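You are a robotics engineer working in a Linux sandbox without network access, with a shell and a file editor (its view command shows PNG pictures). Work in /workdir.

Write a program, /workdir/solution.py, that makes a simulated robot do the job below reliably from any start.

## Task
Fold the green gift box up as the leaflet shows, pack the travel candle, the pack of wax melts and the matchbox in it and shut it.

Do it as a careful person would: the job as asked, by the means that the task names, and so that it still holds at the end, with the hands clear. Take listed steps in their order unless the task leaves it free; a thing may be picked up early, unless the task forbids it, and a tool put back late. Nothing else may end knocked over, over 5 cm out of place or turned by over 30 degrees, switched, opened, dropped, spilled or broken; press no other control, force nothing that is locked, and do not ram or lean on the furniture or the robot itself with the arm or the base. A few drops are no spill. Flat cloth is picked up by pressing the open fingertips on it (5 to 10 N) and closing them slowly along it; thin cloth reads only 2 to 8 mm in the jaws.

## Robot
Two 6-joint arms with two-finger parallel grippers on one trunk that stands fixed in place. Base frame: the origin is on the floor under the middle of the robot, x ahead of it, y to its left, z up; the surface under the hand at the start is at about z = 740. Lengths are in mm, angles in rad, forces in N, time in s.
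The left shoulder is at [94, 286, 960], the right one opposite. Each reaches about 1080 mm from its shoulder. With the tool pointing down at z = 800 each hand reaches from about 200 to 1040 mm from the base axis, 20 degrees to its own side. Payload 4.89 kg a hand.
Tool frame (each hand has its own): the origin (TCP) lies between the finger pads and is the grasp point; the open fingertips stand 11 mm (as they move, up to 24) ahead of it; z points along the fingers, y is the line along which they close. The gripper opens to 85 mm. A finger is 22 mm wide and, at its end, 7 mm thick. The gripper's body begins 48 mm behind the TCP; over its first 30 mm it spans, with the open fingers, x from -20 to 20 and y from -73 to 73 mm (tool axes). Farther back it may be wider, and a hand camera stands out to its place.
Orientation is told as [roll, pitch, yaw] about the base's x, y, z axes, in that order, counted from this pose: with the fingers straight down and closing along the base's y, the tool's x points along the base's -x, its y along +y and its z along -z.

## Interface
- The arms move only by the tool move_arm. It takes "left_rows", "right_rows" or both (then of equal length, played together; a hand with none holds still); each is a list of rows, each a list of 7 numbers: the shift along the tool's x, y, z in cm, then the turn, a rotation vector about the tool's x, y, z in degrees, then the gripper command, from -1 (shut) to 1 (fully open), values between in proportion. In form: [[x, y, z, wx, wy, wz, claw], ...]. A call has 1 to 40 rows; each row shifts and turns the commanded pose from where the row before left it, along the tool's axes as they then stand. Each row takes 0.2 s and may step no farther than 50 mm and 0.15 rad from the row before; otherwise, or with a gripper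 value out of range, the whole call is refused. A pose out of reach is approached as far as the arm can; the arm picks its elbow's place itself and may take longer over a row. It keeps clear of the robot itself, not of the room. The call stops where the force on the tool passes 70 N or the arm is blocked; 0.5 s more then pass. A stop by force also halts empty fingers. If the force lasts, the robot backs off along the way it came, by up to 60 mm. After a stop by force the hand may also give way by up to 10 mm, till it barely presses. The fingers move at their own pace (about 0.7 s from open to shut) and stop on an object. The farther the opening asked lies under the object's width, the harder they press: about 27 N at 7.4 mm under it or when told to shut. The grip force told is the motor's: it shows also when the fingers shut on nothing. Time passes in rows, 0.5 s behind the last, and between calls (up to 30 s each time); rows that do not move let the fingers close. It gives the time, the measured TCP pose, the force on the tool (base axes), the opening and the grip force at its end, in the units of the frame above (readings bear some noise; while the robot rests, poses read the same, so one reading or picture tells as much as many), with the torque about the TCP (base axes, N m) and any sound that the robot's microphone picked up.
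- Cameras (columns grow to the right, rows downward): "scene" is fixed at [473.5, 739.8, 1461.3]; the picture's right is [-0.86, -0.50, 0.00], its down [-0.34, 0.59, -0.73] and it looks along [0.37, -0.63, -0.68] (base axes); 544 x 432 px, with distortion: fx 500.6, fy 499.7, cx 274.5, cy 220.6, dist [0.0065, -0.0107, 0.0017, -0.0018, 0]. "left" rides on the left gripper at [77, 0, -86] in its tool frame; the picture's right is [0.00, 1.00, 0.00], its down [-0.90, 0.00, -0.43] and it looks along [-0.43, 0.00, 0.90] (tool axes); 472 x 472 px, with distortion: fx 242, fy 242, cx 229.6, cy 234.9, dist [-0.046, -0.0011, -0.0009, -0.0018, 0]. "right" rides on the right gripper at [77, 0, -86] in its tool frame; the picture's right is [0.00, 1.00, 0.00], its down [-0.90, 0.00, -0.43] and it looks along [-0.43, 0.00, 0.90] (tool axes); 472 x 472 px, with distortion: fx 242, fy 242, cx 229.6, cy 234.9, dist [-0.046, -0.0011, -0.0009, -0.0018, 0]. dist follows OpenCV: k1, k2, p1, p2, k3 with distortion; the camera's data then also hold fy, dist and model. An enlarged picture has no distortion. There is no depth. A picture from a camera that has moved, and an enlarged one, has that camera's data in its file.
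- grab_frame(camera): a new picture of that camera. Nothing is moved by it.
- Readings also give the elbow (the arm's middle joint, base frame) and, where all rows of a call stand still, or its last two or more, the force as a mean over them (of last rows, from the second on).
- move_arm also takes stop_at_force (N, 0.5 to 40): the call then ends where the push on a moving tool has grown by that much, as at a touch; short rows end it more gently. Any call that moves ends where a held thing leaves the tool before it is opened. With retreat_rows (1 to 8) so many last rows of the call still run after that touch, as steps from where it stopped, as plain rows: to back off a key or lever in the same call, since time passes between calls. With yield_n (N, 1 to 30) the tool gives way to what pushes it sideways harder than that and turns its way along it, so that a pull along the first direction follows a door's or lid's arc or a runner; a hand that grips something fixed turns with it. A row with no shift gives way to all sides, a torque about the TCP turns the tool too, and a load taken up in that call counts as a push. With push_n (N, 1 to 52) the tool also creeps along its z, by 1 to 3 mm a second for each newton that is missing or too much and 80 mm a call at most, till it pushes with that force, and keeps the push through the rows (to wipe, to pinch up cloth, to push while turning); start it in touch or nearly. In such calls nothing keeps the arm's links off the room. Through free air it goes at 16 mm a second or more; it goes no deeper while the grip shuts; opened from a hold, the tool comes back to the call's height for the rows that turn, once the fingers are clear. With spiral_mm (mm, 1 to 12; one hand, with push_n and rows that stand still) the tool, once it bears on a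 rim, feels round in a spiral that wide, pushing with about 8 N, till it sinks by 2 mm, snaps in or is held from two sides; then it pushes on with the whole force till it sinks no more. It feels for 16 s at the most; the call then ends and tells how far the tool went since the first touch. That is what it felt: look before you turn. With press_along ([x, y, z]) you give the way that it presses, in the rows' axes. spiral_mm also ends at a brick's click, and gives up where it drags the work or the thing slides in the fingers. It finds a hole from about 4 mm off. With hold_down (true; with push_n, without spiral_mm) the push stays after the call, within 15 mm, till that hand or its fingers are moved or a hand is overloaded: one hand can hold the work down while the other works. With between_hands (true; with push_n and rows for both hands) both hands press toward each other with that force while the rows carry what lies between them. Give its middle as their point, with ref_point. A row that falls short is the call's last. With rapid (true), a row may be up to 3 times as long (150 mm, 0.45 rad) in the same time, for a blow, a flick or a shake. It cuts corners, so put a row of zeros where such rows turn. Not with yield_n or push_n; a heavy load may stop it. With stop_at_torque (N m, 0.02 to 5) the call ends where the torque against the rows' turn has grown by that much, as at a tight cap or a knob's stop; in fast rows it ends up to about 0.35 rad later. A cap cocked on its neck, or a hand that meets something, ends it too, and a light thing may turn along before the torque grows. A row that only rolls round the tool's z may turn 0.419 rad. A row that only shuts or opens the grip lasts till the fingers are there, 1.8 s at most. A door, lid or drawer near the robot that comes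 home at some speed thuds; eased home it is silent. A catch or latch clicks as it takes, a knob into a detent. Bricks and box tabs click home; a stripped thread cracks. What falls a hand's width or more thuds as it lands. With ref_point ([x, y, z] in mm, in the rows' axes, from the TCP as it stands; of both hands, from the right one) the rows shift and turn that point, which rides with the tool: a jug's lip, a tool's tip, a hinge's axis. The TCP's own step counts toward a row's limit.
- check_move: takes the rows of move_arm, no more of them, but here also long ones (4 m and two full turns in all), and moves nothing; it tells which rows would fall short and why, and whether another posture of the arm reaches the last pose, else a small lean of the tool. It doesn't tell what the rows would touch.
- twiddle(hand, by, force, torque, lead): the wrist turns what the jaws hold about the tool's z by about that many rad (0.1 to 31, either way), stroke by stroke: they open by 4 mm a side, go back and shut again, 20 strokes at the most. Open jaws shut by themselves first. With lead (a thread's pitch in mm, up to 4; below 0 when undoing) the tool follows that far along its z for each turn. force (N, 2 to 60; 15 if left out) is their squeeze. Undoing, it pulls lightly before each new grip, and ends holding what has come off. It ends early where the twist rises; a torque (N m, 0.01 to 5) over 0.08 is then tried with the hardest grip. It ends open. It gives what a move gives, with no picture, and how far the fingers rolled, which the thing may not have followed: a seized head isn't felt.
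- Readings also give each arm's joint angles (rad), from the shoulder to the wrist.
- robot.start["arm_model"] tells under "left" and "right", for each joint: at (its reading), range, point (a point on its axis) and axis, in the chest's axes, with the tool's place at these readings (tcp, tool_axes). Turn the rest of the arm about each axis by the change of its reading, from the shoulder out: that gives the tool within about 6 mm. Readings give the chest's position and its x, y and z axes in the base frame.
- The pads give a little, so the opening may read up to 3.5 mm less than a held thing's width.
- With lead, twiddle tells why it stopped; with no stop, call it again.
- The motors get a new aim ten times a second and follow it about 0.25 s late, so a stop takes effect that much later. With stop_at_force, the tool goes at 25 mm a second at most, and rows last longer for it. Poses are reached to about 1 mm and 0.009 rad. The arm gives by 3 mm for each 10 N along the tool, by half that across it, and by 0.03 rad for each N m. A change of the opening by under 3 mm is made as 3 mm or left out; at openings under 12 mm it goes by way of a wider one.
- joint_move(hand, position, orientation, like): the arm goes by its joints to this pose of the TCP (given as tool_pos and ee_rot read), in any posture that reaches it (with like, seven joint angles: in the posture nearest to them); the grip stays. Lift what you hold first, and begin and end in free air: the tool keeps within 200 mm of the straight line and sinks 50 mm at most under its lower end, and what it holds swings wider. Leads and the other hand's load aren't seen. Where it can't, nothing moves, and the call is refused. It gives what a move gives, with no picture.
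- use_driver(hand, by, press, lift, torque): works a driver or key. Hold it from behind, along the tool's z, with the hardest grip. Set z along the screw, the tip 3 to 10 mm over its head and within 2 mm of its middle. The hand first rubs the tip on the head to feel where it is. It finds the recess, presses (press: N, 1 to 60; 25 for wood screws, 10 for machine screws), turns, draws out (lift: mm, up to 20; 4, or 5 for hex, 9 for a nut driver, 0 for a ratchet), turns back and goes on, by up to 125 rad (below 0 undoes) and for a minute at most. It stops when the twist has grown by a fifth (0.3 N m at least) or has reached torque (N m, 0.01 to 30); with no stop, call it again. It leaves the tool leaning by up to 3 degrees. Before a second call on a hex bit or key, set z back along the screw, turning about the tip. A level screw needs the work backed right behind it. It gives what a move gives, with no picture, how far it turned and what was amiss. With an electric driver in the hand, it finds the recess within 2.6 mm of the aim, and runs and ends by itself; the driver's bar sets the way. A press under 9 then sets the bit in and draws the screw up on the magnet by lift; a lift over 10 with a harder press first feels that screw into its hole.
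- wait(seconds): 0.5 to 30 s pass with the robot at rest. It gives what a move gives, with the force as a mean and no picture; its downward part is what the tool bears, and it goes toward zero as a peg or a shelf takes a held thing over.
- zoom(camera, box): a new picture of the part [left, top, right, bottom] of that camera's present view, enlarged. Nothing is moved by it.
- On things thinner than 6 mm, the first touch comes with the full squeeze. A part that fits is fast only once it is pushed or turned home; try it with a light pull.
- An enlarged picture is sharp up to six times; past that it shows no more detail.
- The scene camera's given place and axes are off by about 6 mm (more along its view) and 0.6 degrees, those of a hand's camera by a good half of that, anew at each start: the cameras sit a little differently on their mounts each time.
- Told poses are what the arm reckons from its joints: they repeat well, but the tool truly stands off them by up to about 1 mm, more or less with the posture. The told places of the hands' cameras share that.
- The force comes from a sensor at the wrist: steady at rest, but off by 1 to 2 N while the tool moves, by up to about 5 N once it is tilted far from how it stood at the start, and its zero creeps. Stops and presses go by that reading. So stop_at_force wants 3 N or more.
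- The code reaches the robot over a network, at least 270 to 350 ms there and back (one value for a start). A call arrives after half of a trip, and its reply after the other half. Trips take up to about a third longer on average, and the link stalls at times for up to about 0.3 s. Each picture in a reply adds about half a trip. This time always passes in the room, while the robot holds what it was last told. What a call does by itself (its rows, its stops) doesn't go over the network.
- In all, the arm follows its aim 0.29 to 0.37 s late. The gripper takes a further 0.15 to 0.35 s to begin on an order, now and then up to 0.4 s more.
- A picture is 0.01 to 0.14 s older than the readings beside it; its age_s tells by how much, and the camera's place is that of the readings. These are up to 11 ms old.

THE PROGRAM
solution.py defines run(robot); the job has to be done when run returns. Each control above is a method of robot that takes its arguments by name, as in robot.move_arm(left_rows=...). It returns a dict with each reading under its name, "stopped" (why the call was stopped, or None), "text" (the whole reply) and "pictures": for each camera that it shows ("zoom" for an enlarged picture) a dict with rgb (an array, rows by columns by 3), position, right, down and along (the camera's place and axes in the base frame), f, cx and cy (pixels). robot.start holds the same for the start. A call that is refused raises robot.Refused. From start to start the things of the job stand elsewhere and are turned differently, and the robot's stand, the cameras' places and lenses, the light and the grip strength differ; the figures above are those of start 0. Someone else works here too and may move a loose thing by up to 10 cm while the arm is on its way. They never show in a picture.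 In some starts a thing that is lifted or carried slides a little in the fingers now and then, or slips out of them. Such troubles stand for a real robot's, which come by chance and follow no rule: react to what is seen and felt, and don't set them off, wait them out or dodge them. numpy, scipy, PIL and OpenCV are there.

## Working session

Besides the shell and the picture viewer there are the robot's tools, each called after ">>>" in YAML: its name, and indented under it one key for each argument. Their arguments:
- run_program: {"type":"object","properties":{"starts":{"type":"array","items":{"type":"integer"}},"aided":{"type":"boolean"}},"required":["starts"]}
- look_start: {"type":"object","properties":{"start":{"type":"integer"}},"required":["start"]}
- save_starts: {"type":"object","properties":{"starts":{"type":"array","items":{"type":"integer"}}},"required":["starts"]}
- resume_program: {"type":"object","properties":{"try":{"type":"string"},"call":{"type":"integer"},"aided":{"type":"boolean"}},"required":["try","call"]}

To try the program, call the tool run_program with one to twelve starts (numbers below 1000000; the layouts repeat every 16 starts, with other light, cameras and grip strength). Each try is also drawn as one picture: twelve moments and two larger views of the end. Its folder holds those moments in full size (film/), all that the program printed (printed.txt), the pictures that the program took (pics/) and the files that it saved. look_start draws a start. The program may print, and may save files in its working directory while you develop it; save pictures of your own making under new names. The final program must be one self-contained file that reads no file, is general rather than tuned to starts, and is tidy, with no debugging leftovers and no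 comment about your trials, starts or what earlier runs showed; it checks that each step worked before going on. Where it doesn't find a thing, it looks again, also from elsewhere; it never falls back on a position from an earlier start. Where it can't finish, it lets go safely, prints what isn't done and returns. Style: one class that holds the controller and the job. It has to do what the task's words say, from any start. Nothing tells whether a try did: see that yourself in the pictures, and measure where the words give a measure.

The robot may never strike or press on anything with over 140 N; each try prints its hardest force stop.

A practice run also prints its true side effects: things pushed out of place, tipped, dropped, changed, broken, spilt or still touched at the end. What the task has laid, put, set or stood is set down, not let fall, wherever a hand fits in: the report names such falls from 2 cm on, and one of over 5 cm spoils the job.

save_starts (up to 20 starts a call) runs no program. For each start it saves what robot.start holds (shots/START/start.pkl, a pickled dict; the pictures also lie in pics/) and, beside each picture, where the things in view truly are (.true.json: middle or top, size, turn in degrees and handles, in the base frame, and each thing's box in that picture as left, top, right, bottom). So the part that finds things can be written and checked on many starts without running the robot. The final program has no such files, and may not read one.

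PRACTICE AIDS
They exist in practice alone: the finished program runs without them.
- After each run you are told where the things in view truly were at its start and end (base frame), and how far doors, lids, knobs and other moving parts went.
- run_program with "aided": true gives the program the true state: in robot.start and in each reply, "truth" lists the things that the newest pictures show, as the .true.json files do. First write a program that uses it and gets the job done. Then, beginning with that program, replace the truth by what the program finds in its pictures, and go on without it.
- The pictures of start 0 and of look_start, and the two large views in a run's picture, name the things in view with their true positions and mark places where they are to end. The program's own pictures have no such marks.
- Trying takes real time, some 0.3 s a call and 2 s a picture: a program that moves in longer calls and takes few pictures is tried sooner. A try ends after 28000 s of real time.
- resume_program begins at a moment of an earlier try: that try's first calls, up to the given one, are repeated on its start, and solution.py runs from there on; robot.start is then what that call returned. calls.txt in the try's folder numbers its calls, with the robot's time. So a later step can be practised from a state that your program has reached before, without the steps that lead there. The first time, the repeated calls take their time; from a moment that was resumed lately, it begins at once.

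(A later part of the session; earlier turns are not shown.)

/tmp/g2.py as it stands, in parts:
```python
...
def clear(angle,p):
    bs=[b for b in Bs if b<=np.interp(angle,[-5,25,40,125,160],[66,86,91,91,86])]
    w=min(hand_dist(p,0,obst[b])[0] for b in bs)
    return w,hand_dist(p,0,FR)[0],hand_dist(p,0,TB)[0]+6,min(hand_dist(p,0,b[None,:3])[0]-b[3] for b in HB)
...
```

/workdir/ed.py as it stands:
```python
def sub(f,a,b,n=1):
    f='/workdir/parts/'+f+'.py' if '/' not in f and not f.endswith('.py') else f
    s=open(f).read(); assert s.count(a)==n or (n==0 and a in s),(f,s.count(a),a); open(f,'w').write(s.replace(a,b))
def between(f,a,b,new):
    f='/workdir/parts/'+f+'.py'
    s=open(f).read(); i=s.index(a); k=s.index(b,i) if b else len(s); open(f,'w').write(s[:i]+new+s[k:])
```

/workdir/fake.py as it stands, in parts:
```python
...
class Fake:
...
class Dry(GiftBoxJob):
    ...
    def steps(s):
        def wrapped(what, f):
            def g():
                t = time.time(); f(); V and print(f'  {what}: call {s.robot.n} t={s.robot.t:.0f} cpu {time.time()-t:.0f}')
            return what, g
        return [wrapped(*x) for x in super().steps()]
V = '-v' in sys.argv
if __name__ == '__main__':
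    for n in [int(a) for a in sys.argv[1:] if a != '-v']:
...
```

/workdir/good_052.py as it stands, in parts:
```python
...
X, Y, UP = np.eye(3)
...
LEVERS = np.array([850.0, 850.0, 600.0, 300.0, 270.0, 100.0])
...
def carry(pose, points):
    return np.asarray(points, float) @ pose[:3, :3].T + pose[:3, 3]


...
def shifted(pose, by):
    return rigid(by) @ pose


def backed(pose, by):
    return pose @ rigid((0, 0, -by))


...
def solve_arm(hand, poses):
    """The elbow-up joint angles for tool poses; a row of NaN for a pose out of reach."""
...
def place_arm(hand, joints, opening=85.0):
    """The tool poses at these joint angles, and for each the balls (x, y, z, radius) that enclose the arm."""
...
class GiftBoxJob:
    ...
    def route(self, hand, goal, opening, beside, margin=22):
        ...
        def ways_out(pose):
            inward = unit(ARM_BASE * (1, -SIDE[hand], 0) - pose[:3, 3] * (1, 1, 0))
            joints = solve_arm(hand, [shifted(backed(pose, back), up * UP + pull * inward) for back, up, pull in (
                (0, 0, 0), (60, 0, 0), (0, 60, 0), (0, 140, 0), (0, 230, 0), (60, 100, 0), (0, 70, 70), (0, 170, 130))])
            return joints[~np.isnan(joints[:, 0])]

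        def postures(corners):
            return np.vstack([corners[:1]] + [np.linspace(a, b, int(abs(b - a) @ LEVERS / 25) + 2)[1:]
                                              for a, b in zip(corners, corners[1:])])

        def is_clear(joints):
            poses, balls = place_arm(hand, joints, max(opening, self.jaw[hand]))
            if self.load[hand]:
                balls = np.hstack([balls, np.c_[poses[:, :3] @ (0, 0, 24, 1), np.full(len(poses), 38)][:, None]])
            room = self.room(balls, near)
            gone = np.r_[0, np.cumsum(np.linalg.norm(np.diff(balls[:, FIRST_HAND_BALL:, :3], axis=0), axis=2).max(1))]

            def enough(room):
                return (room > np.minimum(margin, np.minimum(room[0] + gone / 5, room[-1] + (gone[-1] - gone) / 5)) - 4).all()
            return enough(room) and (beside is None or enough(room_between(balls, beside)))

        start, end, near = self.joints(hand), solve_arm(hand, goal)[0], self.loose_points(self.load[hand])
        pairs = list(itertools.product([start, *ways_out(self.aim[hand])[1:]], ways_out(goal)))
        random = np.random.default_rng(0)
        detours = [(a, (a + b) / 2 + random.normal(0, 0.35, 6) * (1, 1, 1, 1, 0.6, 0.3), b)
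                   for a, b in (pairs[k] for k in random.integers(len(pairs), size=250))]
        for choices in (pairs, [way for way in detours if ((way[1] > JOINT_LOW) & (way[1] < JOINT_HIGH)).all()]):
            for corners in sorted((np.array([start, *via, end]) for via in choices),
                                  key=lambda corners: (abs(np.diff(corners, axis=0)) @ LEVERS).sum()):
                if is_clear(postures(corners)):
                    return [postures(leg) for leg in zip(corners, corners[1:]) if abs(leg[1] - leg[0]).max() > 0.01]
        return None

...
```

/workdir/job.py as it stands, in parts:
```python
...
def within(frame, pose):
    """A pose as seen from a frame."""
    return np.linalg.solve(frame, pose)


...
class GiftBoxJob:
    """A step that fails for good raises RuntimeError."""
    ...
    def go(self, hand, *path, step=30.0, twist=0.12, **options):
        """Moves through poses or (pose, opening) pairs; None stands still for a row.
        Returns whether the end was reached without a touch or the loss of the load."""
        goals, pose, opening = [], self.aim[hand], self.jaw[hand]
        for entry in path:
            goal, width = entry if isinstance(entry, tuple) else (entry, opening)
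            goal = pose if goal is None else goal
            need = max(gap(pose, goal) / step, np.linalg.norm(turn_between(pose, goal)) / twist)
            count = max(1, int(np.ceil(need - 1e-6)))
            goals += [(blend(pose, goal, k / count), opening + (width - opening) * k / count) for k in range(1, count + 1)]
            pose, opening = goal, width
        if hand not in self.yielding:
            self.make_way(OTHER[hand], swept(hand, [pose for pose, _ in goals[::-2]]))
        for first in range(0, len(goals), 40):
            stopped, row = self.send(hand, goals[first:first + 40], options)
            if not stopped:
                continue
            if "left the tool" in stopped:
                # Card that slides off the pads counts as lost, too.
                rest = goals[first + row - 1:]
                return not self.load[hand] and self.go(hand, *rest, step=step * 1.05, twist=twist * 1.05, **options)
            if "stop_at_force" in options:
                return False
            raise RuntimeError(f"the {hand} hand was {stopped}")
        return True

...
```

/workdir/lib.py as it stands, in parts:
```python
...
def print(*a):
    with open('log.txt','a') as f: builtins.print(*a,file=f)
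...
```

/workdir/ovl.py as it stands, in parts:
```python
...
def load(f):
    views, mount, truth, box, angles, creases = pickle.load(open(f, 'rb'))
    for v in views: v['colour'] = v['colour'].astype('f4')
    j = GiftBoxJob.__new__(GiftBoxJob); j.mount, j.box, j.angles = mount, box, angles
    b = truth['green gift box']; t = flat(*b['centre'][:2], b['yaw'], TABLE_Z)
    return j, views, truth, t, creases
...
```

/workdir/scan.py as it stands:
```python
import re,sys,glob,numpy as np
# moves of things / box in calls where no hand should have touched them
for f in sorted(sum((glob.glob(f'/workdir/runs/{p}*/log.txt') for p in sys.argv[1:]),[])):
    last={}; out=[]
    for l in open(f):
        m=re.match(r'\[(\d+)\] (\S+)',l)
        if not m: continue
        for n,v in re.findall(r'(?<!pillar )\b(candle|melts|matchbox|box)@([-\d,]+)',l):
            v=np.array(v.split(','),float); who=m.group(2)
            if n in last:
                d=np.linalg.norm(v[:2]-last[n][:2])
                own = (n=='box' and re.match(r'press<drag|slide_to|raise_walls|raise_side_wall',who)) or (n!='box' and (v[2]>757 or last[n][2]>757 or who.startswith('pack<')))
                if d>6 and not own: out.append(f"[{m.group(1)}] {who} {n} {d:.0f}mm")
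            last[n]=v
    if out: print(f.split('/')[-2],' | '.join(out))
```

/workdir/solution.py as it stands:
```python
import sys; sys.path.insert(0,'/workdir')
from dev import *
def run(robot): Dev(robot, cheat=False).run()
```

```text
truly, at the start (base frame, mm): green gift box middle [780.0, 157.0, 741.0], turned 42.0 degrees; travel candle middle [991.0, 484.0, 753.0], turned -35.0 degrees; green gift box inside top [777.0, 160.0, 742.0], turned 42.0 degrees; pack of wax melts middle [1047.0, -182.0, 749.0], turned 122.0 degrees; matchbox middle [910.0, -184.0, 748.0], turned 138.0 degrees; green gift box tuck flap middle [617.0, 340.0, 741.0], turned to -0.0 degrees (shut 90.0, open 0.0); green gift box left lid wing middle [590.0, 212.0, 741.0], turned to -0.0 degrees (shut 90.0, open 0.0); green gift box lid middle [670.0, 281.0, 741.0], turned to -0.0 degrees (shut 90.0, open 0.0); green gift box left back ear middle [642.0, 144.0, 741.0], turned to 0.0 degrees (shut 90.0, open 0.0); green gift box back wall middle [724.0, 219.0, 741.0], turned to -0.0 degrees (shut 90.0, open 0.0); green gift box right lid wing middle [747.0, 351.0, 741.0], turned to 0.0 degrees (shut 90.0, open 0.0); green gift box left inner wall middle [641.0, 34.0, 741.0], turned to 0.0 degrees (shut 90.0, open 0.0); green gift box left front ear middle [750.0, 21.0, 741.0], turned to -0.0 degrees (shut 90.0, open 0.0); green gift box right back ear middle [809.0, 292.0, 741.0], turned to 0.0 degrees (shut 90.0, open 0.0); green gift box left wall top middle [665.0, 55.0, 741.0], turned to -0.0 degrees (shut 90.0, open 0.0); green gift box left outer wall middle [689.0, 76.0, 741.0], turned to -0.0 degrees (shut 90.0, open 0.0)
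truly, at the end (base frame, mm): green gift box middle [738.0, 154.0, 741.0], turned -90.0 degrees; travel candle middle [751.0, 111.0, 755.0], turned -69.0 degrees; green gift box inside top [742.0, 154.0, 742.0], turned -90.0 degrees; matchbox middle [725.0, 164.0, 750.0], turned 179.0 degrees; green gift box right wall top middle [738.0, 66.0, 801.0], turned to 88.6 degrees (shut 90.0, open 0.0); green gift box right front ear middle [708.0, 66.0, 770.0], turned to 89.7 degrees (shut 90.0, open 0.0); green gift box right outer wall middle [738.0, 63.0, 771.0], turned to 89.6 degrees (shut 90.0, open 0.0); green gift box right lid wing middle [738.0, 72.0, 777.0], turned to 91.7 degrees (shut 90.0, open 0.0); green gift box right inner wall middle [738.0, 68.0, 772.0], turned to 91.7 degrees (shut 90.0, open 0.0); green gift box right back ear middle [768.0, 66.0, 769.0], turned to 89.8 degrees (shut 90.0, open 0.0); green gift box lid middle [738.0, 154.0, 799.0], turned to 91.1 degrees (shut 90.0, open 0.0); green gift box front wall middle [684.0, 154.0, 771.0], turned to 89.3 degrees (shut 90.0, open 0.0); green gift box tuck flap middle [686.0, 154.0, 770.0], turned to 88.5 degrees (shut 90.0, open 0.0); green gift box back wall middle [791.0, 154.0, 771.0], turned to 91.1 degrees (shut 90.0, open 0.0); green gift box left wall top middle [738.0, 243.0, 801.0], turned to 89.4 degrees (shut 90.0, open 0.0); green gift box left front ear middle [708.0, 243.0, 770.0], turned to 89.5 degrees (shut 90.0, open 0.0)
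truly, parts that move: green gift box tuck flap turns from 90 (shut) to 0 (open) degrees: -0 at the start, -0.1 to 117.4 on the way, 88.5 at the end; green gift box left lid wing turns from 90 (shut) to 0 (open) degrees: -0 at the start, -0.6 to 154.9 on the way, 92.3 at the end; green gift box lid turns from 90 (shut) to 0 (open) degrees: -0 at the start, -16.1 to 91.1 on the way, 91.1 at the end; green gift box left back ear turns from 90 (shut) to 0 (open) degrees: 0 at the start, 0 to 161.4 on the way, 89.5 at the end; green gift box back wall turns from 90 (shut) to 0 (open) degrees: -0 at the start, -1.9 to 137.9 on the way, 91.1 at the end; green gift box right lid wing turns from 90 (shut) to 0 (open) degrees: 0 at the start, 0 to 155.5 on the way, 91.7 at the end; green gift box left inner wall turns from 90 (shut) to 0 (open) degrees: 0 at the start, 0 to 95 on the way, 90.7 at the end; green gift box left front ear turns from 90 (shut) to 0 (open) degrees: -0 at the start, -4.6 to 155.5 on the way, 89.5 at the end
The box is folded, packed and shut.

start 308: the program ran to its end; ended at 955 s after 336 calls; force stops 0; side effects: none; picture: runs/053_start308/film.png
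truly, at the start (base frame, mm): green gift box middle [759.0, 210.0, 741.0], turned -83.0 degrees; travel candle middle [677.0, 501.0, 753.0], turned 105.0 degrees; green gift box inside top [763.0, 210.0, 742.0], turned -83.0 degrees; pack of wax melts middle [948.0, -70.0, 749.0], turned 45.0 degrees; matchbox middle [711.0, -110.0, 748.0], turned 26.0 degrees; green gift box left front ear middle [664.0, 311.0, 741.0], turned to -0.0 degrees (shut 90.0, open 0.0); green gift box left inner wall middle [736.0, 393.0, 741.0], turned to 0.0 degrees (shut 90.0, open 0.0); green gift box left wall top middle [740.0, 362.0, 741.0], turned to 0.0 degrees (shut 90.0, open 0.0); green gift box left outer wall middle [744.0, 330.0, 741.0], turned to -0.0 degrees (shut 90.0, open 0.0); green gift box right front ear middle [691.0, 89.0, 741.0], turned to -0.0 degrees (shut 90.0, open 0.0); green gift box front wall middle [676.0, 200.0, 741.0], turned to 0.0 degrees (shut 90.0, open 0.0); green gift box right inner wall middle [781.0, 26.0, 741.0], turned to 0.0 degrees (shut 90.0, open 0.0); green gift box right wall top middle [778.0, 58.0, 741.0], turned to 0.0 degrees (shut 90.0, open 0.0); green gift box right outer wall middle [774.0, 90.0, 741.0], turned to -0.0 degrees (shut 90.0, open 0.0); green gift box left back ear middle [826.0, 331.0, 741.0], turned to 0.0 degrees (shut 90.0, open 0.0)
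truly, at the end (base frame, mm): green gift box middle [698.0, 204.0, 741.0], turned -90.0 degrees; travel candle middle [714.0, 158.0, 755.0], turned 74.0 degrees; green gift box inside top [702.0, 204.0, 742.0], turned -90.0 degrees; pack of wax melts middle [704.0, 257.0, 751.0], turned -1.0 degrees; matchbox middle [686.0, 208.0, 750.0], turned 0.0 degrees; green gift box right wall top middle [699.0, 115.0, 801.0], turned to 89.1 degrees (shut 90.0, open 0.0); green gift box right front ear middle [668.0, 115.0, 770.0], turned to 89.9 degrees (shut 90.0, open 0.0); green gift box right outer wall middle [699.0, 113.0, 771.0], turned to 89.6 degrees (shut 90.0, open 0.0); green gift box right lid wing middle [698.0, 122.0, 777.0], turned to 91.7 degrees (shut 90.0, open 0.0); green gift box right inner wall middle [699.0, 117.0, 772.0], turned to 91.2 degrees (shut 90.0, open 0.0); green gift box lid middle [698.0, 204.0, 799.0], turned to 91.1 degrees (shut 90.0, open 0.0); green gift box front wall middle [644.0, 203.0, 771.0], turned to 89.3 degrees (shut 90.0, open 0.0); green gift box tuck flap middle [646.0, 203.0, 770.0], turned to 88.5 degrees (shut 90.0, open 0.0); green gift box back wall middle [751.0, 204.0, 771.0], turned to 91.0 degrees (shut 90.0, open 0.0); green gift box left wall top middle [697.0, 293.0, 801.0], turned to 88.3 degrees (shut 90.0, open 0.0); green gift box left back ear middle [727.0, 293.0, 769.0], turned to 89.5 degrees (shut 90.0, open 0.0)
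truly, parts that move: green gift box left front ear turns from 90 (shut) to 0 (open) degrees: -0 at the start, -3.9 to 155.7 on the way, 89.5 at the end; green gift box left inner wall turns from 90 (shut) to 0 (open) degrees: 0 at the start, 0 to 105.9 on the way, 91.8 at the end; green gift box left wall top turns from 90 (shut) to 0 (open) degrees: 0 at the start, 0 to 92.8 on the way, 88.3 at the end; green gift box left outer wall turns from 90 (shut) to 0 (open) degrees: -0 at the start, -0.5 to 90.9 on the way, 89.6 at the end; green gift box right front ear turns from 90 (shut) to 0 (open) degrees: -0 at the start, -3.9 to 155.5 on the way, 89.9 at the end; green gift box front wall turns from 90 (shut) to 0 (open) degrees: 0 at the start, -15.9 to 141.1 on the way, 89.3 at the end; green gift box right inner wall turns from 90 (shut) to 0 (open) degrees: 0 at the start, 0 to 104.2 on the way, 91.2 at the end; green gift box right wall top turns from 90 (shut) to 0 (open) degrees: 0 at the start, 0 to 101.7 on the way, 89.1 at the end
The box is folded, packed and shut.

start 309: the program ran to its end; ended at 888 s after 315 calls; force stops 0; side effects: none; picture: runs/053_start309/film.png
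truly, at the start (base frame, mm): green gift box middle [749.0, 281.0, 741.0], turned -94.0 degrees; travel candle middle [907.0, 508.0, 753.0], turned 93.0 degrees; green gift box inside top [753.0, 280.0, 742.0], turned -94.0 degrees; pack of wax melts middle [716.0, -69.0, 749.0], turned -159.0 degrees; matchbox middle [705.0, -183.0, 748.0], turned 72.0 degrees; green gift box left front ear middle [675.0, 398.0, 741.0], turned to -0.0 degrees (shut 90.0, open 0.0); green gift box front wall middle [666.0, 286.0, 741.0], turned to 0.0 degrees (shut 90.0, open 0.0); green gift box right inner wall middle [736.0, 96.0, 741.0], turned to 0.0 degrees (shut 90.0, open 0.0); green gift box left outer wall middle [757.0, 401.0, 741.0], turned to -0.0 degrees (shut 90.0, open 0.0); green gift box left wall top middle [759.0, 434.0, 741.0], turned to 0.0 degrees (shut 90.0, open 0.0); green gift box left inner wall middle [761.0, 465.0, 741.0], turned to 0.0 degrees (shut 90.0, open 0.0); green gift box right front ear middle [660.0, 175.0, 741.0], turned to -0.0 degrees (shut 90.0, open 0.0); green gift box right wall top middle [739.0, 128.0, 741.0], turned to 0.0 degrees (shut 90.0, open 0.0); green gift box right outer wall middle [741.0, 160.0, 741.0], turned to -0.0 degrees (shut 90.0, open 0.0)
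truly, at the end (base frame, mm): green gift box middle [702.0, 215.0, 741.0], turned -90.0 degrees; travel candle middle [717.0, 170.0, 755.0], turned 91.0 degrees; pack of wax melts middle [710.0, 268.0, 751.0], turned 175.0 degrees; green gift box right wall top middle [703.0, 126.0, 801.0], turned to 88.6 degrees (shut 90.0, open 0.0); green gift box right front ear middle [672.0, 126.0, 770.0], turned to 89.7 degrees (shut 90.0, open 0.0); green gift box right outer wall middle [703.0, 124.0, 771.0], turned to 89.6 degrees (shut 90.0, open 0.0); green gift box right lid wing middle [702.0, 132.0, 777.0], turned to 90.6 degrees (shut 90.0, open 0.0); green gift box right inner wall middle [703.0, 128.0, 772.0], turned to 91.7 degrees (shut 90.0, open 0.0); green gift box lid middle [702.0, 215.0, 799.0], turned to 91.0 degrees (shut 90.0, open 0.0); green gift box front wall middle [648.0, 214.0, 771.0], turned to 89.3 degrees (shut 90.0, open 0.0); green gift box tuck flap middle [650.0, 214.0, 770.0], turned to 88.6 degrees (shut 90.0, open 0.0); green gift box back wall middle [755.0, 215.0, 771.0], turned to 91.1 degrees (shut 90.0, open 0.0); green gift box left wall top middle [702.0, 303.0, 801.0], turned to 88.5 degrees (shut 90.0, open 0.0); green gift box left back ear middle [731.0, 303.0, 769.0], turned to 89.5 degrees (shut 90.0, open 0.0); green gift box left outer wall middle [702.0, 306.0, 771.0], turned to 89.6 degrees (shut 90.0, open 0.0); green gift box left inner wall middle [702.0, 301.0, 772.0], turned to 91.6 degrees (shut 90.0, open 0.0)
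truly, parts that move: green gift box left front ear turns from 90 (shut) to 0 (open) degrees: -0 at the start, -3.6 to 155.9 on the way, 89.5 at the end; green gift box front wall turns from 90 (shut) to 0 (open) degrees: 0 at the start, -16.1 to 140.8 on the way, 89.3 at the end; green gift box right inner wall turns from 90 (shut) to 0 (open) degrees: 0 at the start, 0 to 100.5 on the way, 91.7 at the end; green gift box left outer wall turns from 90 (shut) to 0 (open) degrees: -0 at the start, -0.9 to 90.7 on the way, 89.6 at the end; green gift box left wall top turns from 90 (shut) to 0 (open) degrees: 0 at the start, 0 to 94.4 on the way, 88.5 at the end; green gift box left inner wall turns from 90 (shut) to 0 (open) degrees: 0 at the start, 0 to 106.7 on the way, 91.6 at the end; green gift box right front ear turns from 90 (shut) to 0 (open) degrees: -0 at the start, -3.6 to 154.3 on the way, 89.7 at the end; green gift box right wall top turns from 90 (shut) to 0 (open) degrees: 0 at the start, 0 to 102.2 on the way, 88.6 at the end
The box is folded, packed and shut.

start 310: the program ran to its end; ended at 927 s after 323 calls; force stops 0; side effects: none; picture: runs/053_start310/film.png
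truly, at the start (base frame, mm): green gift box middle [744.0, 217.0, 741.0], turned -105.0 degrees; travel candle middle [986.0, 442.0, 753.0], turned -69.0 degrees; green gift box inside top [748.0, 216.0, 742.0], turned -105.0 degrees; pack of wax melts middle [1007.0, -22.0, 749.0], turned 54.0 degrees; matchbox middle [962.0, -208.0, 748.0], turned 145.0 degrees; green gift box left front ear middle [693.0, 346.0, 741.0], turned to -0.0 degrees (shut 90.0, open 0.0); green gift box left inner wall middle [791.0, 396.0, 741.0], turned to 0.0 degrees (shut 90.0, open 0.0); green gift box left wall top middle [783.0, 365.0, 741.0], turned to 0.0 degrees (shut 90.0, open 0.0); green gift box left outer wall middle [775.0, 334.0, 741.0], turned to -0.0 degrees (shut 90.0, open 0.0); green gift box front wall middle [664.0, 238.0, 741.0], turned to 0.0 degrees (shut 90.0, open 0.0); green gift box right inner wall middle [698.0, 38.0, 741.0], turned to 0.0 degrees (shut 90.0, open 0.0); green gift box left back ear middle [852.0, 305.0, 741.0], turned to 0.0 degrees (shut 90.0, open 0.0); green gift box right wall top middle [706.0, 69.0, 741.0], turned to 0.0 degrees (shut 90.0, open 0.0); green gift box right outer wall middle [714.0, 100.0, 741.0], turned to -0.0 degrees (shut 90.0, open 0.0); green gift box right front ear middle [637.0, 129.0, 741.0], turned to -0.0 degrees (shut 90.0, open 0.0); green gift box back wall middle [825.0, 196.0, 741.0], turned to -0.0 degrees (shut 90.0, open 0.0)
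truly, at the end (base frame, mm): green gift box middle [744.0, 133.0, 741.0], turned -89.0 degrees; travel candle middle [761.0, 87.0, 755.0], turned -101.0 degrees; green gift box inside top [748.0, 133.0, 742.0], turned -89.0 degrees; pack of wax melts middle [752.0, 187.0, 751.0], turned -5.0 degrees; green gift box right wall top middle [745.0, 44.0, 801.0], turned to 88.8 degrees (shut 90.0, open 0.0); green gift box right front ear middle [715.0, 44.0, 770.0], turned to 89.6 degrees (shut 90.0, open 0.0); green gift box right outer wall middle [745.0, 42.0, 771.0], turned to 89.6 degrees (shut 90.0, open 0.0); green gift box right lid wing middle [745.0, 51.0, 777.0], turned to 90.9 degrees (shut 90.0, open 0.0); green gift box right inner wall middle [745.0, 46.0, 772.0], turned to 91.5 degrees (shut 90.0, open 0.0); green gift box right back ear middle [775.0, 44.0, 769.0], turned to 89.7 degrees (shut 90.0, open 0.0); green gift box lid middle [744.0, 133.0, 799.0], turned to 91.0 degrees (shut 90.0, open 0.0); green gift box front wall middle [690.0, 132.0, 771.0], turned to 89.4 degrees (shut 90.0, open 0.0); green gift box tuck flap middle [692.0, 132.0, 770.0], turned to 88.6 degrees (shut 90.0, open 0.0); green gift box back wall middle [797.0, 133.0, 771.0], turned to 91.0 degrees (shut 90.0, open 0.0); green gift box left wall top middle [743.0, 221.0, 801.0], turned to 88.7 degrees (shut 90.0, open 0.0); green gift box left lid wing middle [743.0, 214.0, 777.0], turned to 92.1 degrees (shut 90.0, open 0.0)
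truly, parts that move: green gift box left front ear turns from 90 (shut) to 0 (open) degrees: -0 at the start, -4 to 155.3 on the way, 89.5 at the end; green gift box left inner wall turns from 90 (shut) to 0 (open) degrees: 0 at the start, 0 to 105.5 on the way, 91.4 at the end; green gift box left wall top turns from 90 (shut) to 0 (open) degrees: 0 at the start, 0 to 102.4 on the way, 88.7 at the end; green gift box left outer wall turns from 90 (shut) to 0 (open) degrees: -0 at the start, -0.3 to 90.4 on the way, 89.6 at the end; green gift box front wall turns from 90 (shut) to 0 (open) degrees: 0 at the start, -15.7 to 141.2 on the way, 89.4 at the end; green gift box right inner wall turns from 90 (shut) to 0 (open) degrees: 0 at the start, 0 to 106.8 on the way, 91.5 at the end; green gift box left back ear turns from 90 (shut) to 0 (open) degrees: 0 at the start, -0.1 to 162.5 on the way, 89.5 at the end; green gift box right wall top turns from 90 (shut) to 0 (open) degrees: 0 at the start, 0 to 97.9 on the way, 88.8 at the end
The box is folded, packed and shut.
```

```bash
cd /workdir && cp job.py solution.py && ./sm 053 130 6 | grep -v "^0:" ; python3 scan.py 053 | cut -c1-260; echo; grep -h "left the tool\|thud" runs/053_start*/log.txt | cut -c1-110 | awk '{print $2}' | sort | uniq -c
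```

```text
--- 053_start220: The box is folded, packed and shut. 
--- 053_start300: The box is folded, packed and shut. 
    in hand [3.7 0.1 0.2] tilt 0
--- 053_start301: The box is folded, packed and shut. 
    in hand [-3.8  2.1 -0.5] tilt 0
    in hand [-0.1  4.3  0.2] tilt 0
    left off by [-0.4  0.4 -7.4] 0.2deg
[115] raise_walls<_run_code R !the right wrist leant on something, up to 9 N B=46 F=142
--- 053_start302: The box is folded, packed and shut. 
   fit[7] 2v q=0.61 err 1.8,0.7,0.0
    in hand [-4.3 -0.3 -0. ] tilt 0
--- 053_start303: The box is folded, packed and shut. 
   spot[8] False candle [ 2. -3.] melts [-0.9  1.4] -1 matchbox [-0.2  3.4] -1
--- 053_start304: The box is folded, packed and shut. 
   spot[8] False candle [1.1 0.4] melts [-4.3 -1.5] 0 matchbox [-2.3  0.3] -0
    in hand [ 0.3  0.2 -3.9] tilt 4
--- 053_start305: The box is folded, packed and shut. 
   spot[8] False candle [ 5.4 -7. ] melts [ 9.8 -9.1] -0 matchbox [-4.5 -3.8] -1
--- 053_start306: The box is folded, packed and shut. 
   spot[8] False candle [-6. -6.] melts [-11.6  -0.1] 0 matchbox [-10.4   0. ] 1
--- 053_start307: The box is folded, packed and shut. 
   fit[7] 2v q=0.68 err -7.7,1.8,-0.6
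[167] roll_inner_wall<fold_side_walls L STOP in row 3 (left hand): the held thing left the tool; th Li=95 Lt=84 box@734,154,741,-8
    in hand [ 0.4 -1.8 -8.3] tilt 0
--- 053_start308: The box is folded, packed and shut. 
   spot[8] False candle [-2. -6.] melts [1.8 2.9] 0 matchbox [0.2 0.1] 1
   spot[232] False melts [88.2 33.3] 0
--- 053_start309: The box is folded, packed and shut. 
[241] travel<pack L STOP in row 16 (left hand): the held thing left the tool; t !heard: thud matchbox@650,-8,748,103,0
    in hand [ -35.    28.8 -151.9] tilt 0
   spot[246] False matchbox [13.6 39. ] 13
--- 053_start310: The box is folded, packed and shut. 
    right off by [-0.4 -0.1 -8. ] 0.3deg
053_start304 [23] take<take matchbox 57mm | [24] take<take matchbox 34mm
053_start308 [226] take<take melts 59mm | [227] take<take melts 36mm

     23 roll_inner_wall<fold_side_walls
      1 travel<pack
      1 withdraw<drag
```

```bash
cd /workdir && sed -n '/=== 6/,/=== 7/p' runs/053_start220/log.txt | grep -v "fit\[" | cut -c1-170 | head -50
```

```text
=== 6 pack the things: call 202 t=598
   spot[204] True candle [-0.1 -1.9]
[205] take<take L pillar candle@1160,600,800,180,0
[207] set_jaw<take L o=56.0/19N 
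[208] take<take L candle@936,385,788,25,0
[210] travel<pack L candle@651,23,845,25,0
[211] pack<pack_things L candle@686,23,817,25,0
[212] set_down<pack L o=56.0/19N candle@698,23,764,25,0
[213] set_down<pack L o=56.0/19N STOP in row 8 (left hand): the force on the tool changed by candle@699,23,755,25,0
[214] set_down<pack L o=56.0/19N 
[217] pack<pack_things L candle@700,-3,755,21,1
   spot[222] True
   spot[222] True candle [-0.4 -1.1]
[223] travel<take R pillar candle@1170,-320,795,180,0
   spot[225] True melts [-0.5  1.2] -0
[228] set_jaw<take R o=39.6/8N 
[229] take<take R melts@915,-261,784,-16,0
[231] travel<pack R melts@651,64,841,0,0
[232] pack<pack_things R melts@686,65,812,0,0
[233] set_down<pack R o=39.6/8N melts@691,65,760,0,0
[234] set_down<pack R o=39.6/8N STOP in row 8 (right hand): the force on the tool changed b melts@691,65,751,0,0
[237] pack<pack_things R melts@689,91,751,4,0
   spot[242] True candle [-1.3  2.8]
   spot[242] True melts [1.  1.5] -1
   spot[244] True matchbox [-0.8  1.3] -1
[247] set_jaw<take R o=36.0/18N 
[248] take<take R matchbox@827,-349,783,135,0
[249] travel<pack R matchbox@654,49,839,180,0
[250] pack<pack_things R matchbox@689,50,811,180,0
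[251] set_down<pack R o=36.0/17N STOP in row 16 (right hand): the force on the tool changed  matchbox@689,49,763,180,0
[252] set_jaw<pack R matchbox@688,49,750,-179,0
   spot[256] True candle [0.4 0.5] melts [1.1 0.9] -0
   spot[256] True matchbox [0.9 1.2] -1
=== 7 fold the lid's wings: call 256 t=725
```

```bash
cd /workdir && cat > edgecheck.py <<'E'
import sys, io, contextlib
import fake, rfake
from fake import *
from multiprocessing import Pool
orig=GiftBoxJob.send
LOW=[]
def send(s,hand,goals,options):
    if s.load[hand]:
        y=[within(s.table,p)[1,3] for p in [s.aim[hand]]+[g for g,_ in goals]]
        LOW.append((round(min(y)),round(min(y[0],y[-1])),s.load[hand].split()[-1],round(max(g[2,3] for g,_ in goals)-740)))
    return orig(s,hand,goals,options)
GiftBoxJob.send=send
def lay(n):
    LOW.clear(); f=Fake(n); j=Dry(f)
    with contextlib.redirect_stdout(io.StringIO()):
        try:
            for w,st in j.steps(): st()
        except Exception as e: return n,repr(e)
    return n,min(LOW),max(l[3] for l in LOW)
def rnd(seed):
    LOW.clear(); rfake.one(seed); return seed,(min(LOW),max(l[3] for l in LOW)) if LOW else None
if __name__=='__main__':
    with Pool(os.cpu_count()) as p:
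        print(*p.map(lay,range(16),1),sep=' ')
        r=p.map(rnd,range(0,32),1); print(sorted(r,key=lambda x:x[1][0][0] if x[1] else 999)[:8])
E
timeout 570 python3 edgecheck.py
```

```text
(0, (56, 66, 'melts', 279), 356) (1, (56, 66, 'melts', 279), 356) (2, (62, 62, 'matchbox', 112), 356) (3, (39, 62, 'matchbox', 235), 356) (4, (-11, 66, 'melts', 234), 235) (5, (19, 66, 'melts', 234), 356) (6, (37, 66, 'melts', 234), 356) (7, (9, 62, 'matchbox', 192), 350) (8, (50, 58, 'melts', 279), 356) (9, (15, 66, 'melts', 223), 352) (10, (9, 48, 'matchbox', 192), 356) (11, (44, 66, 'melts', 234), 356) (12, (9, 62, 'matchbox', 192), 356) (13, (41, 50, 'matchbox', 181), 239) (14, (15, 59, 'matchbox', 136), 301) (15, (13, 62, 'matchbox', 192), 350)
[(17, ((-35, 56, 'candle', 285), 285)), (10, ((-27, 66, 'melts', 290), 356)), (11, ((-25, 66, 'melts', 290), 352)), (28, ((-23, 67, 'candle', 285), 292)), (24, ((-20, 62, 'matchbox', 235), 356)), (8, ((2, 62, 'matchbox', 235), 336)), (20, ((4, 67, 'candle', 196), 350)), (25, ((5, 67, 'candle', 196), 352))]
```

```bash
cd /workdir && grep -H -A1 "thud" runs/0[3-5]*/log.txt | grep -v "^--" | grep -v "runs/05[01]" | sed 's/STOP in row/row/; s/the held thing left the tool; t[a-z]* *//; s#runs/##; s#/log.txt##' | cut -c1-170 | head -40; echo; grep -H "left the tool" runs/0[3-5]*/log.txt | grep -v "thud\|roll_inner\|drag\|wing\|tuck\|shut_lid\|raise_\|sweep\|fold_" | sed 's/STOP in row/row/; s/the held thing left the tool; t[a-z]* *//; s#runs/##; s#/log.txt##' | cut -c1-150 | head
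```

```text
053_start309:[241] travel<pack L row 16 (left hand): !heard: thud matchbox@650,-8,748,103,0
053_start309-    in hand [ -35.    28.8 -151.9] tilt 0

033_start8:[14] take<put_aside R row 3 (right hand): 
036_start13:[15] take<put_aside R row 3 (right hand): 
043_start111:[25] take<put_aside R row 3 (right hand): 
048_start132:[24] travel<put_aside R row 6 (right hand): matchbox@713,-130,748,22,0
048_start137:[14] take<take R row 3 (right hand): 
048_start141:[278] travel<pack R row 14 (right hand): the held thing left the tool;  matchbox@466,-568,748,118,0
```

```bash
cd /workdir && python3 - <<'E'
from ed import *
sub('c_move','''            joints = solve_arm(hand, [shifted(backed(pose, back), up * UP + pull * inward) for back, up, pull in (
                (0, 0, 0), (60, 0, 0), (0, 60, 0), (0, 140, 0), (0, 230, 0), (60, 100, 0), (0, 70, 70), (0, 170, 130))])
            return joints[~np.isnan(joints[:, 0])]
''','''            poses = [shifted(backed(pose, back), up * UP + pull * inward) for back, up, pull in (
                (0, 0, 0), (60, 0, 0), (0, 60, 0), (0, 140, 0), (0, 230, 0), (60, 100, 0), (0, 70, 70), (0, 170, 130))]
            if self.load[hand]:
                poses += [shifted(pose, self.table[:3, :3] @ (aside, 0, up)) for aside in (-280, -180, 180, 280) for up in (20, 55)]
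            joints = solve_arm(hand, poses)
            return joints[~np.isnan(joints[:, 0])]
''')
sub('c_move','''        def is_clear(joints):
''','''        def effort(corners):
            travelled = (abs(np.diff(corners, axis=0)) @ LEVERS).sum()
            if not self.load[hand]:
                return travelled
            # A load is carried low and over the table.
            _, depth, height = carry(np.linalg.inv(self.table), place_arm(hand, postures(corners)[::3])[0][:, :3, 3]).T
            return travelled + 6 * height.max() + 30 * max(0, 55 - depth.min())

        def is_clear(joints):
''')
sub('c_move','''            for corners in sorted((np.array([start, *via, end]) for via in choices),
                                  key=lambda corners: (abs(np.diff(corners, axis=0)) @ LEVERS).sum()):
''','''            for corners in sorted((np.array([start, *via, end]) for via in choices), key=effort):
''')
E
./build; timeout 570 python3 edgecheck.py
```

```text
(0, (62, 62, 'matchbox', 112), 181) (1, (62, 62, 'matchbox', 112), 181) (2, (62, 62, 'matchbox', 112), 181) (3, (62, 62, 'matchbox', 112), 181) (4, (62, 62, 'matchbox', 112), 186) (5, (62, 62, 'matchbox', 112), 181) (6, (62, 62, 'matchbox', 112), 181) (7, (62, 62, 'matchbox', 112), 181) (8, (58, 58, 'melts', 111), 356) (9, (62, 62, 'matchbox', 112), 181) (10, (48, 48, 'matchbox', 65), 181) (11, (62, 62, 'matchbox', 112), 181) (12, (62, 62, 'matchbox', 112), 181) (13, (43, 43, 'melts', 111), 239) (14, (43, 43, 'melts', 111), 301) (15, (62, 62, 'matchbox', 112), 181)
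[(0, ((43, 43, 'melts', 111), 188)), (7, ((43, 43, 'melts', 111), 239)), (16, ((43, 43, 'melts', 111), 306)), (23, ((43, 43, 'melts', 111), 266)), (27, ((43, 43, 'melts', 111), 303)), (5, ((55, 58, 'melts', 190), 356)), (14, ((55, 55, 'matchbox', 66), 356)), (17, ((55, 58, 'melts', 190), 356))]
```

```bash
cd /workdir && cp parts/c_move.py /tmp/c_move_a.py && python3 - <<'E'
from ed import *
sub('c_move','''                poses += [shifted(pose, self.table[:3, :3] @ (aside, 0, up)) for aside in (-280, -180, 180, 280) for up in (20, 55)]
''','''                poses += [shifted(pose, frame[:3, :3] @ (aside, 0, up)) for aside in (-280, -180, 180, 280)
                          for frame, up in ((self.table, 20), (self.table, 55), (self.box, 55))]
''')
E
./build; timeout 570 python3 edgecheck.py
```

```text
(0, (62, 62, 'matchbox', 112), 181) (1, (62, 62, 'matchbox', 112), 181) (2, (62, 62, 'matchbox', 112), 181) (3, (62, 62, 'matchbox', 112), 181) (4, (62, 62, 'matchbox', 112), 186) (5, (62, 62, 'matchbox', 112), 181) (6, (62, 62, 'matchbox', 112), 181) (7, (62, 62, 'matchbox', 112), 181) (8, (58, 58, 'melts', 111), 356) (9, (62, 62, 'matchbox', 112), 181) (10, (48, 48, 'matchbox', 65), 181) (11, (62, 62, 'matchbox', 112), 181) (12, (62, 62, 'matchbox', 112), 181) (13, (43, 43, 'melts', 111), 181) (14, (43, 43, 'melts', 111), 301) (15, (62, 62, 'matchbox', 112), 181)
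[(0, ((43, 43, 'melts', 111), 186)), (7, ((43, 43, 'melts', 111), 181)), (16, ((43, 43, 'melts', 111), 202)), (23, ((43, 43, 'melts', 111), 182)), (27, ((43, 43, 'melts', 111), 303)), (14, ((55, 55, 'matchbox', 66), 356)), (17, ((55, 58, 'melts', 190), 356)), (8, ((56, 66, 'melts', 179), 421))]
```

```bash
cd /workdir && cp job.py solution.py && (timeout 280 python3 rfake.py 1000 24; timeout 280 python3 rfake.py 3000 12) 2>&1 | cut -c1-200 | tail -20
```

```text
0 of 24 flagged
0 of 12 flagged
```

```bash
cd /workdir && timeout 560 python3 fake.py 0 4 7 8 10 13 14 2>&1 | sed 's/   take [a-z]* [a-z]* lean [-0-9]* w[0-9]* True//g' | cut -c1-200
```

```text
== 0
   end right left 301 calls 51 pics 843 s; cpu 11
== 4
   end right left 314 calls 52 pics 868 s; cpu 17
== 7
   end right left 332 calls 55 pics 902 s; cpu 11
== 8
   end right left 314 calls 52 pics 874 s; cpu 14
== 10
   end right left 301 calls 51 pics 834 s; cpu 10
== 13
   end right right 336 calls 58 pics 923 s; cpu 19
== 14
   end right right 326 calls 56 pics 892 s; cpu 16
```

```bash
cd /workdir && python3 - <<'E'
from ed import *
sub('c_move','''            if "left the tool" in stopped:
                # Card that slides off the pads counts as lost, too.
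                rest = goals[first + row - 1:]
                return not self.load[hand] and self.go(hand, *rest, step=step * 1.05, twist=twist * 1.05, **options)
''','''            if "left the tool" in stopped and self.load[hand]:
                print(f"The {self.load[hand]} has slipped from the {hand} hand.")
                return False
            if "left the tool" in stopped:
                # Card that only slides off the pads stops the move, too.
                return self.go(hand, *goals[first + row - 1:], step=step * 1.05, twist=twist * 1.05, **options)
''')
E
./build; cp job.py solution.py; timeout 200 python3 fake.py 5 2>&1 | tail -1 | cut -c1-60
```

```text
   take candle left lean 0 w56 True   take candle left lean 
```

>>> run_program:
  starts: [400,403,404,405,407,408,409,410,412,413,414,415]

```text
start 400: the program ran to its end; ended at 908 s after 317 calls; force stops 0; side effects: none; picture: runs/054_start400/film.png
truly, at the start (base frame, mm): green gift box middle [723.0, 197.0, 741.0], turned -80.0 degrees; travel candle middle [932.0, 410.0, 753.0], turned -36.0 degrees; green gift box inside top [727.0, 198.0, 742.0], turned -80.0 degrees; pack of wax melts middle [807.0, -87.0, 749.0], turned -152.0 degrees; matchbox middle [899.0, -40.0, 748.0], turned -161.0 degrees; green gift box left front ear middle [624.0, 293.0, 741.0], turned to -0.0 degrees (shut 90.0, open 0.0); green gift box left inner wall middle [692.0, 379.0, 741.0], turned to 0.0 degrees (shut 90.0, open 0.0); green gift box left wall top middle [697.0, 348.0, 741.0], turned to 0.0 degrees (shut 90.0, open 0.0); green gift box left outer wall middle [703.0, 316.0, 741.0], turned to -0.0 degrees (shut 90.0, open 0.0); green gift box front wall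 middle [641.0, 183.0, 741.0], turned to 0.0 degrees (shut 90.0, open 0.0); green gift box left back ear middle [785.0, 321.0, 741.0], turned to 0.0 degrees (shut 90.0, open 0.0); green gift box right inner wall middle [754.0, 14.0, 741.0], turned to 0.0 degrees (shut 90.0, open 0.0); green gift box back wall middle [805.0, 211.0, 741.0], turned to -0.0 degrees (shut 90.0, open 0.0); green gift box right front ear middle [661.0, 73.0, 741.0], turned to -0.0 degrees (shut 90.0, open 0.0); green gift box right wall top middle [749.0, 46.0, 741.0], turned to 0.0 degrees (shut 90.0, open 0.0); green gift box left lid wing middle [870.0, 329.0, 741.0], turned to 0.0 degrees (shut 90.0, open 0.0)
truly, at the end (base frame, mm): green gift box middle [696.0, 191.0, 741.0], turned -89.0 degrees; travel candle middle [711.0, 146.0, 755.0], turned -41.0 degrees; green gift box inside top [700.0, 191.0, 742.0], turned -89.0 degrees; pack of wax melts middle [698.0, 245.0, 751.0], turned -177.0 degrees; matchbox middle [686.0, 197.0, 750.0], turned -179.0 degrees; green gift box right wall top middle [698.0, 103.0, 801.0], turned to 89.5 degrees (shut 90.0, open 0.0); green gift box right front ear middle [668.0, 102.0, 770.0], turned to 89.7 degrees (shut 90.0, open 0.0); green gift box right lid wing middle [697.0, 109.0, 777.0], turned to 89.6 degrees (shut 90.0, open 0.0); green gift box right outer wall middle [698.0, 100.0, 771.0], turned to 89.6 degrees (shut 90.0, open 0.0); green gift box right inner wall middle [698.0, 105.0, 772.0], turned to 90.8 degrees (shut 90.0, open 0.0); green gift box right back ear middle [727.0, 103.0, 769.0], turned to 89.6 degrees (shut 90.0, open 0.0); green gift box lid middle [696.0, 191.0, 799.0], turned to 90.9 degrees (shut 90.0, open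 0.0); green gift box front wall middle [643.0, 190.0, 771.0], turned to 89.2 degrees (shut 90.0, open 0.0); green gift box tuck flap middle [645.0, 190.0, 770.0], turned to 88.7 degrees (shut 90.0, open 0.0); green gift box back wall middle [749.0, 192.0, 771.0], turned to 91.2 degrees (shut 90.0, open 0.0); green gift box left wall top middle [695.0, 280.0, 801.0], turned to 88.8 degrees (shut 90.0, open 0.0)
truly, parts that move: green gift box left front ear turns from 90 (shut) to 0 (open) degrees: -0 at the start, -4 to 155 on the way, 89.5 at the end; green gift box left inner wall turns from 90 (shut) to 0 (open) degrees: 0 at the start, 0 to 106 on the way, 91.3 at the end; green gift box left wall top turns from 90 (shut) to 0 (open) degrees: 0 at the start, 0 to 94.1 on the way, 88.8 at the end; green gift box left outer wall turns from 90 (shut) to 0 (open) degrees: -0 at the start, -0.5 to 91.3 on the way, 89.6 at the end; green gift box front wall turns from 90 (shut) to 0 (open) degrees: 0 at the start, -15.3 to 141.2 on the way, 89.2 at the end; green gift box left back ear turns from 90 (shut) to 0 (open) degrees: 0 at the start, 0 to 164.2 on the way, 89.5 at the end; green gift box right inner wall turns from 90 (shut) to 0 (open) degrees: 0 at the start, 0 to 96.1 on the way, 90.8 at the end; green gift box back wall turns from 90 (shut) to 0 (open) degrees: -0 at the start, -0 to 137.4 on the way, 91.2 at the end
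The box is folded, packed and shut.

start 403: the program ran to its end; ended at 996 s after 342 calls; force stops 0; side effects: none; picture: runs/054_start403/film.png
truly, at the start (base frame, mm): green gift box middle [780.0, 157.0, 741.0], turned 42.0 degrees; travel candle middle [991.0, 484.0, 753.0], turned -35.0 degrees; green gift box inside top [777.0, 160.0, 742.0], turned 42.0 degrees; pack of wax melts middle [1047.0, -182.0, 749.0], turned 122.0 degrees; matchbox middle [910.0, -184.0, 748.0], turned 138.0 degrees; green gift box tuck flap middle [617.0, 340.0, 741.0], turned to -0.0 degrees (shut 90.0, open 0.0); green gift box left front ear middle [750.0, 21.0, 741.0], turned to -0.0 degrees (shut 90.0, open 0.0); green gift box lid middle [670.0, 281.0, 741.0], turned to -0.0 degrees (shut 90.0, open 0.0); green gift box left inner wall middle [641.0, 34.0, 741.0], turned to 0.0 degrees (shut 90.0, open 0.0); green gift box left lid wing middle [590.0, 212.0, 741.0], turned to -0.0 degrees (shut 90.0, open 0.0); green gift box left wall top middle [665.0, 55.0, 741.0], turned to -0.0 degrees (shut 90.0, open 0.0); green gift box right lid wing middle [747.0, 351.0, 741.0], turned to 0.0 degrees (shut 90.0, open 0.0); green gift box left outer wall middle [689.0, 76.0, 741.0], turned to -0.0 degrees (shut 90.0, open 0.0); green gift box back wall middle [724.0, 219.0, 741.0], turned to -0.0 degrees (shut 90.0, open 0.0); green gift box left back ear middle [642.0, 144.0, 741.0], turned to 0.0 degrees (shut 90.0, open 0.0); green gift box front wall middle [835.0, 94.0, 741.0], turned to 0.0 degrees (shut 90.0, open 0.0)
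truly, at the end (base frame, mm): green gift box middle [750.0, 135.0, 741.0], turned -89.0 degrees; travel candle middle [765.0, 91.0, 755.0], turned -31.0 degrees; green gift box inside top [754.0, 135.0, 742.0], turned -89.0 degrees; matchbox middle [737.0, 143.0, 750.0], turned -179.0 degrees; green gift box right wall top middle [752.0, 46.0, 801.0], turned to 88.9 degrees (shut 90.0, open 0.0); green gift box right front ear middle [721.0, 45.0, 770.0], turned to 89.6 degrees (shut 90.0, open 0.0); green gift box right outer wall middle [752.0, 44.0, 771.0], turned to 89.6 degrees (shut 90.0, open 0.0); green gift box right lid wing middle [751.0, 52.0, 777.0], turned to 90.7 degrees (shut 90.0, open 0.0); green gift box right inner wall middle [752.0, 48.0, 772.0], turned to 91.5 degrees (shut 90.0, open 0.0); green gift box right back ear middle [781.0, 47.0, 769.0], turned to 89.7 degrees (shut 90.0, open 0.0); green gift box lid middle [750.0, 135.0, 799.0], turned to 91.1 degrees (shut 90.0, open 0.0); green gift box front wall middle [696.0, 134.0, 771.0], turned to 89.4 degrees (shut 90.0, open 0.0); green gift box tuck flap middle [698.0, 134.0, 770.0], turned to 88.5 degrees (shut 90.0, open 0.0); green gift box back wall middle [803.0, 135.0, 771.0], turned to 91.0 degrees (shut 90.0, open 0.0); green gift box left wall top middle [749.0, 223.0, 801.0], turned to 87.6 degrees (shut 90.0, open 0.0); green gift box left lid wing middle [748.0, 217.0, 777.0], turned to 90.9 degrees (shut 90.0, open 0.0)
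truly, parts that move: green gift box tuck flap turns from 90 (shut) to 0 (open) degrees: -0 at the start, -0.1 to 119.5 on the way, 88.5 at the end; green gift box left front ear turns from 90 (shut) to 0 (open) degrees: -0 at the start, -4.1 to 155.1 on the way, 89.5 at the end; green gift box lid turns from 90 (shut) to 0 (open) degrees: -0 at the start, -26.7 to 91.1 on the way, 91.1 at the end; green gift box left inner wall turns from 90 (shut) to 0 (open) degrees: 0 at the start, 0 to 95 on the way, 92.5 at the end; green gift box left lid wing turns from 90 (shut) to 0 (open) degrees: -0 at the start, -0.5 to 153.8 on the way, 90.9 at the end; green gift box left wall top turns from 90 (shut) to 0 (open) degrees: -0 at the start, -0 to 101.9 on the way, 87.6 at the end; green gift box right lid wing turns from 90 (shut) to 0 (open) degrees: 0 at the start, 0 to 153.9 on the way, 90.7 at the end; green gift box left outer wall turns from 90 (shut) to 0 (open) degrees: -0 at the start, -0.4 to 90.3 on the way, 89.6 at the end
The box is folded, packed and shut.

start 404: the program ran to its end; ended at 1109 s after 386 calls; force stops 0; side effects: none; picture: runs/054_start404/film.png
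truly, at the start (base frame, mm): green gift box middle [759.0, 210.0, 741.0], turned -83.0 degrees; travel candle middle [677.0, 501.0, 753.0], turned 105.0 degrees; green gift box inside top [763.0, 210.0, 742.0], turned -83.0 degrees; pack of wax melts middle [948.0, -70.0, 749.0], turned 45.0 degrees; matchbox middle [711.0, -110.0, 748.0], turned 26.0 degrees; green gift box right front ear middle [691.0, 89.0, 741.0], turned to -0.0 degrees (shut 90.0, open 0.0); green gift box left front ear middle [664.0, 311.0, 741.0], turned to -0.0 degrees (shut 90.0, open 0.0); green gift box right inner wall middle [781.0, 26.0, 741.0], turned to 0.0 degrees (shut 90.0, open 0.0); green gift box front wall middle [676.0, 200.0, 741.0], turned to 0.0 degrees (shut 90.0, open 0.0); green gift box right wall top middle [778.0, 58.0, 741.0], turned to 0.0 degrees (shut 90.0, open 0.0); green gift box right outer wall middle [774.0, 90.0, 741.0], turned to -0.0 degrees (shut 90.0, open 0.0); green gift box left outer wall middle [744.0, 330.0, 741.0], turned to -0.0 degrees (shut 90.0, open 0.0); green gift box left wall top middle [740.0, 362.0, 741.0], turned to 0.0 degrees (shut 90.0, open 0.0); green gift box left inner wall middle [736.0, 393.0, 741.0], turned to 0.0 degrees (shut 90.0, open 0.0)
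truly, at the end (base frame, mm): green gift box middle [703.0, 210.0, 741.0], turned -90.0 degrees; travel candle middle [719.0, 165.0, 755.0], turned 76.0 degrees; green gift box inside top [707.0, 210.0, 742.0], turned -90.0 degrees; pack of wax melts middle [712.0, 266.0, 751.0], turned -11.0 degrees; matchbox middle [688.0, 217.0, 750.0], turned 1.0 degrees; green gift box right wall top middle [703.0, 121.0, 801.0], turned to 89.0 degrees (shut 90.0, open 0.0); green gift box right lid wing middle [698.0, 128.0, 802.0], turned to 91.8 degrees (shut 90.0, open 0.0); green gift box right front ear middle [673.0, 121.0, 770.0], turned to 90.0 degrees (shut 90.0, open 0.0); green gift box right outer wall middle [703.0, 119.0, 771.0], turned to 89.6 degrees (shut 90.0, open 0.0); green gift box right inner wall middle [703.0, 124.0, 772.0], turned to 91.0 degrees (shut 90.0, open 0.0); green gift box right back ear middle [733.0, 122.0, 769.0], turned to 90.0 degrees (shut 90.0, open 0.0); green gift box tuck flap middle [655.0, 210.0, 816.0], turned to 104.2 degrees (shut 90.0, open 0.0); green gift box lid middle [707.0, 210.0, 822.0], turned to 65.8 degrees (shut 90.0, open 0.0); green gift box front wall middle [649.0, 210.0, 771.0], turned to 89.4 degrees (shut 90.0, open 0.0); green gift box back wall middle [756.0, 210.0, 771.0], turned to 90.7 degrees (shut 90.0, open 0.0); green gift box left wall top middle [702.0, 299.0, 801.0], turned to 88.6 degrees (shut 90.0, open 0.0)
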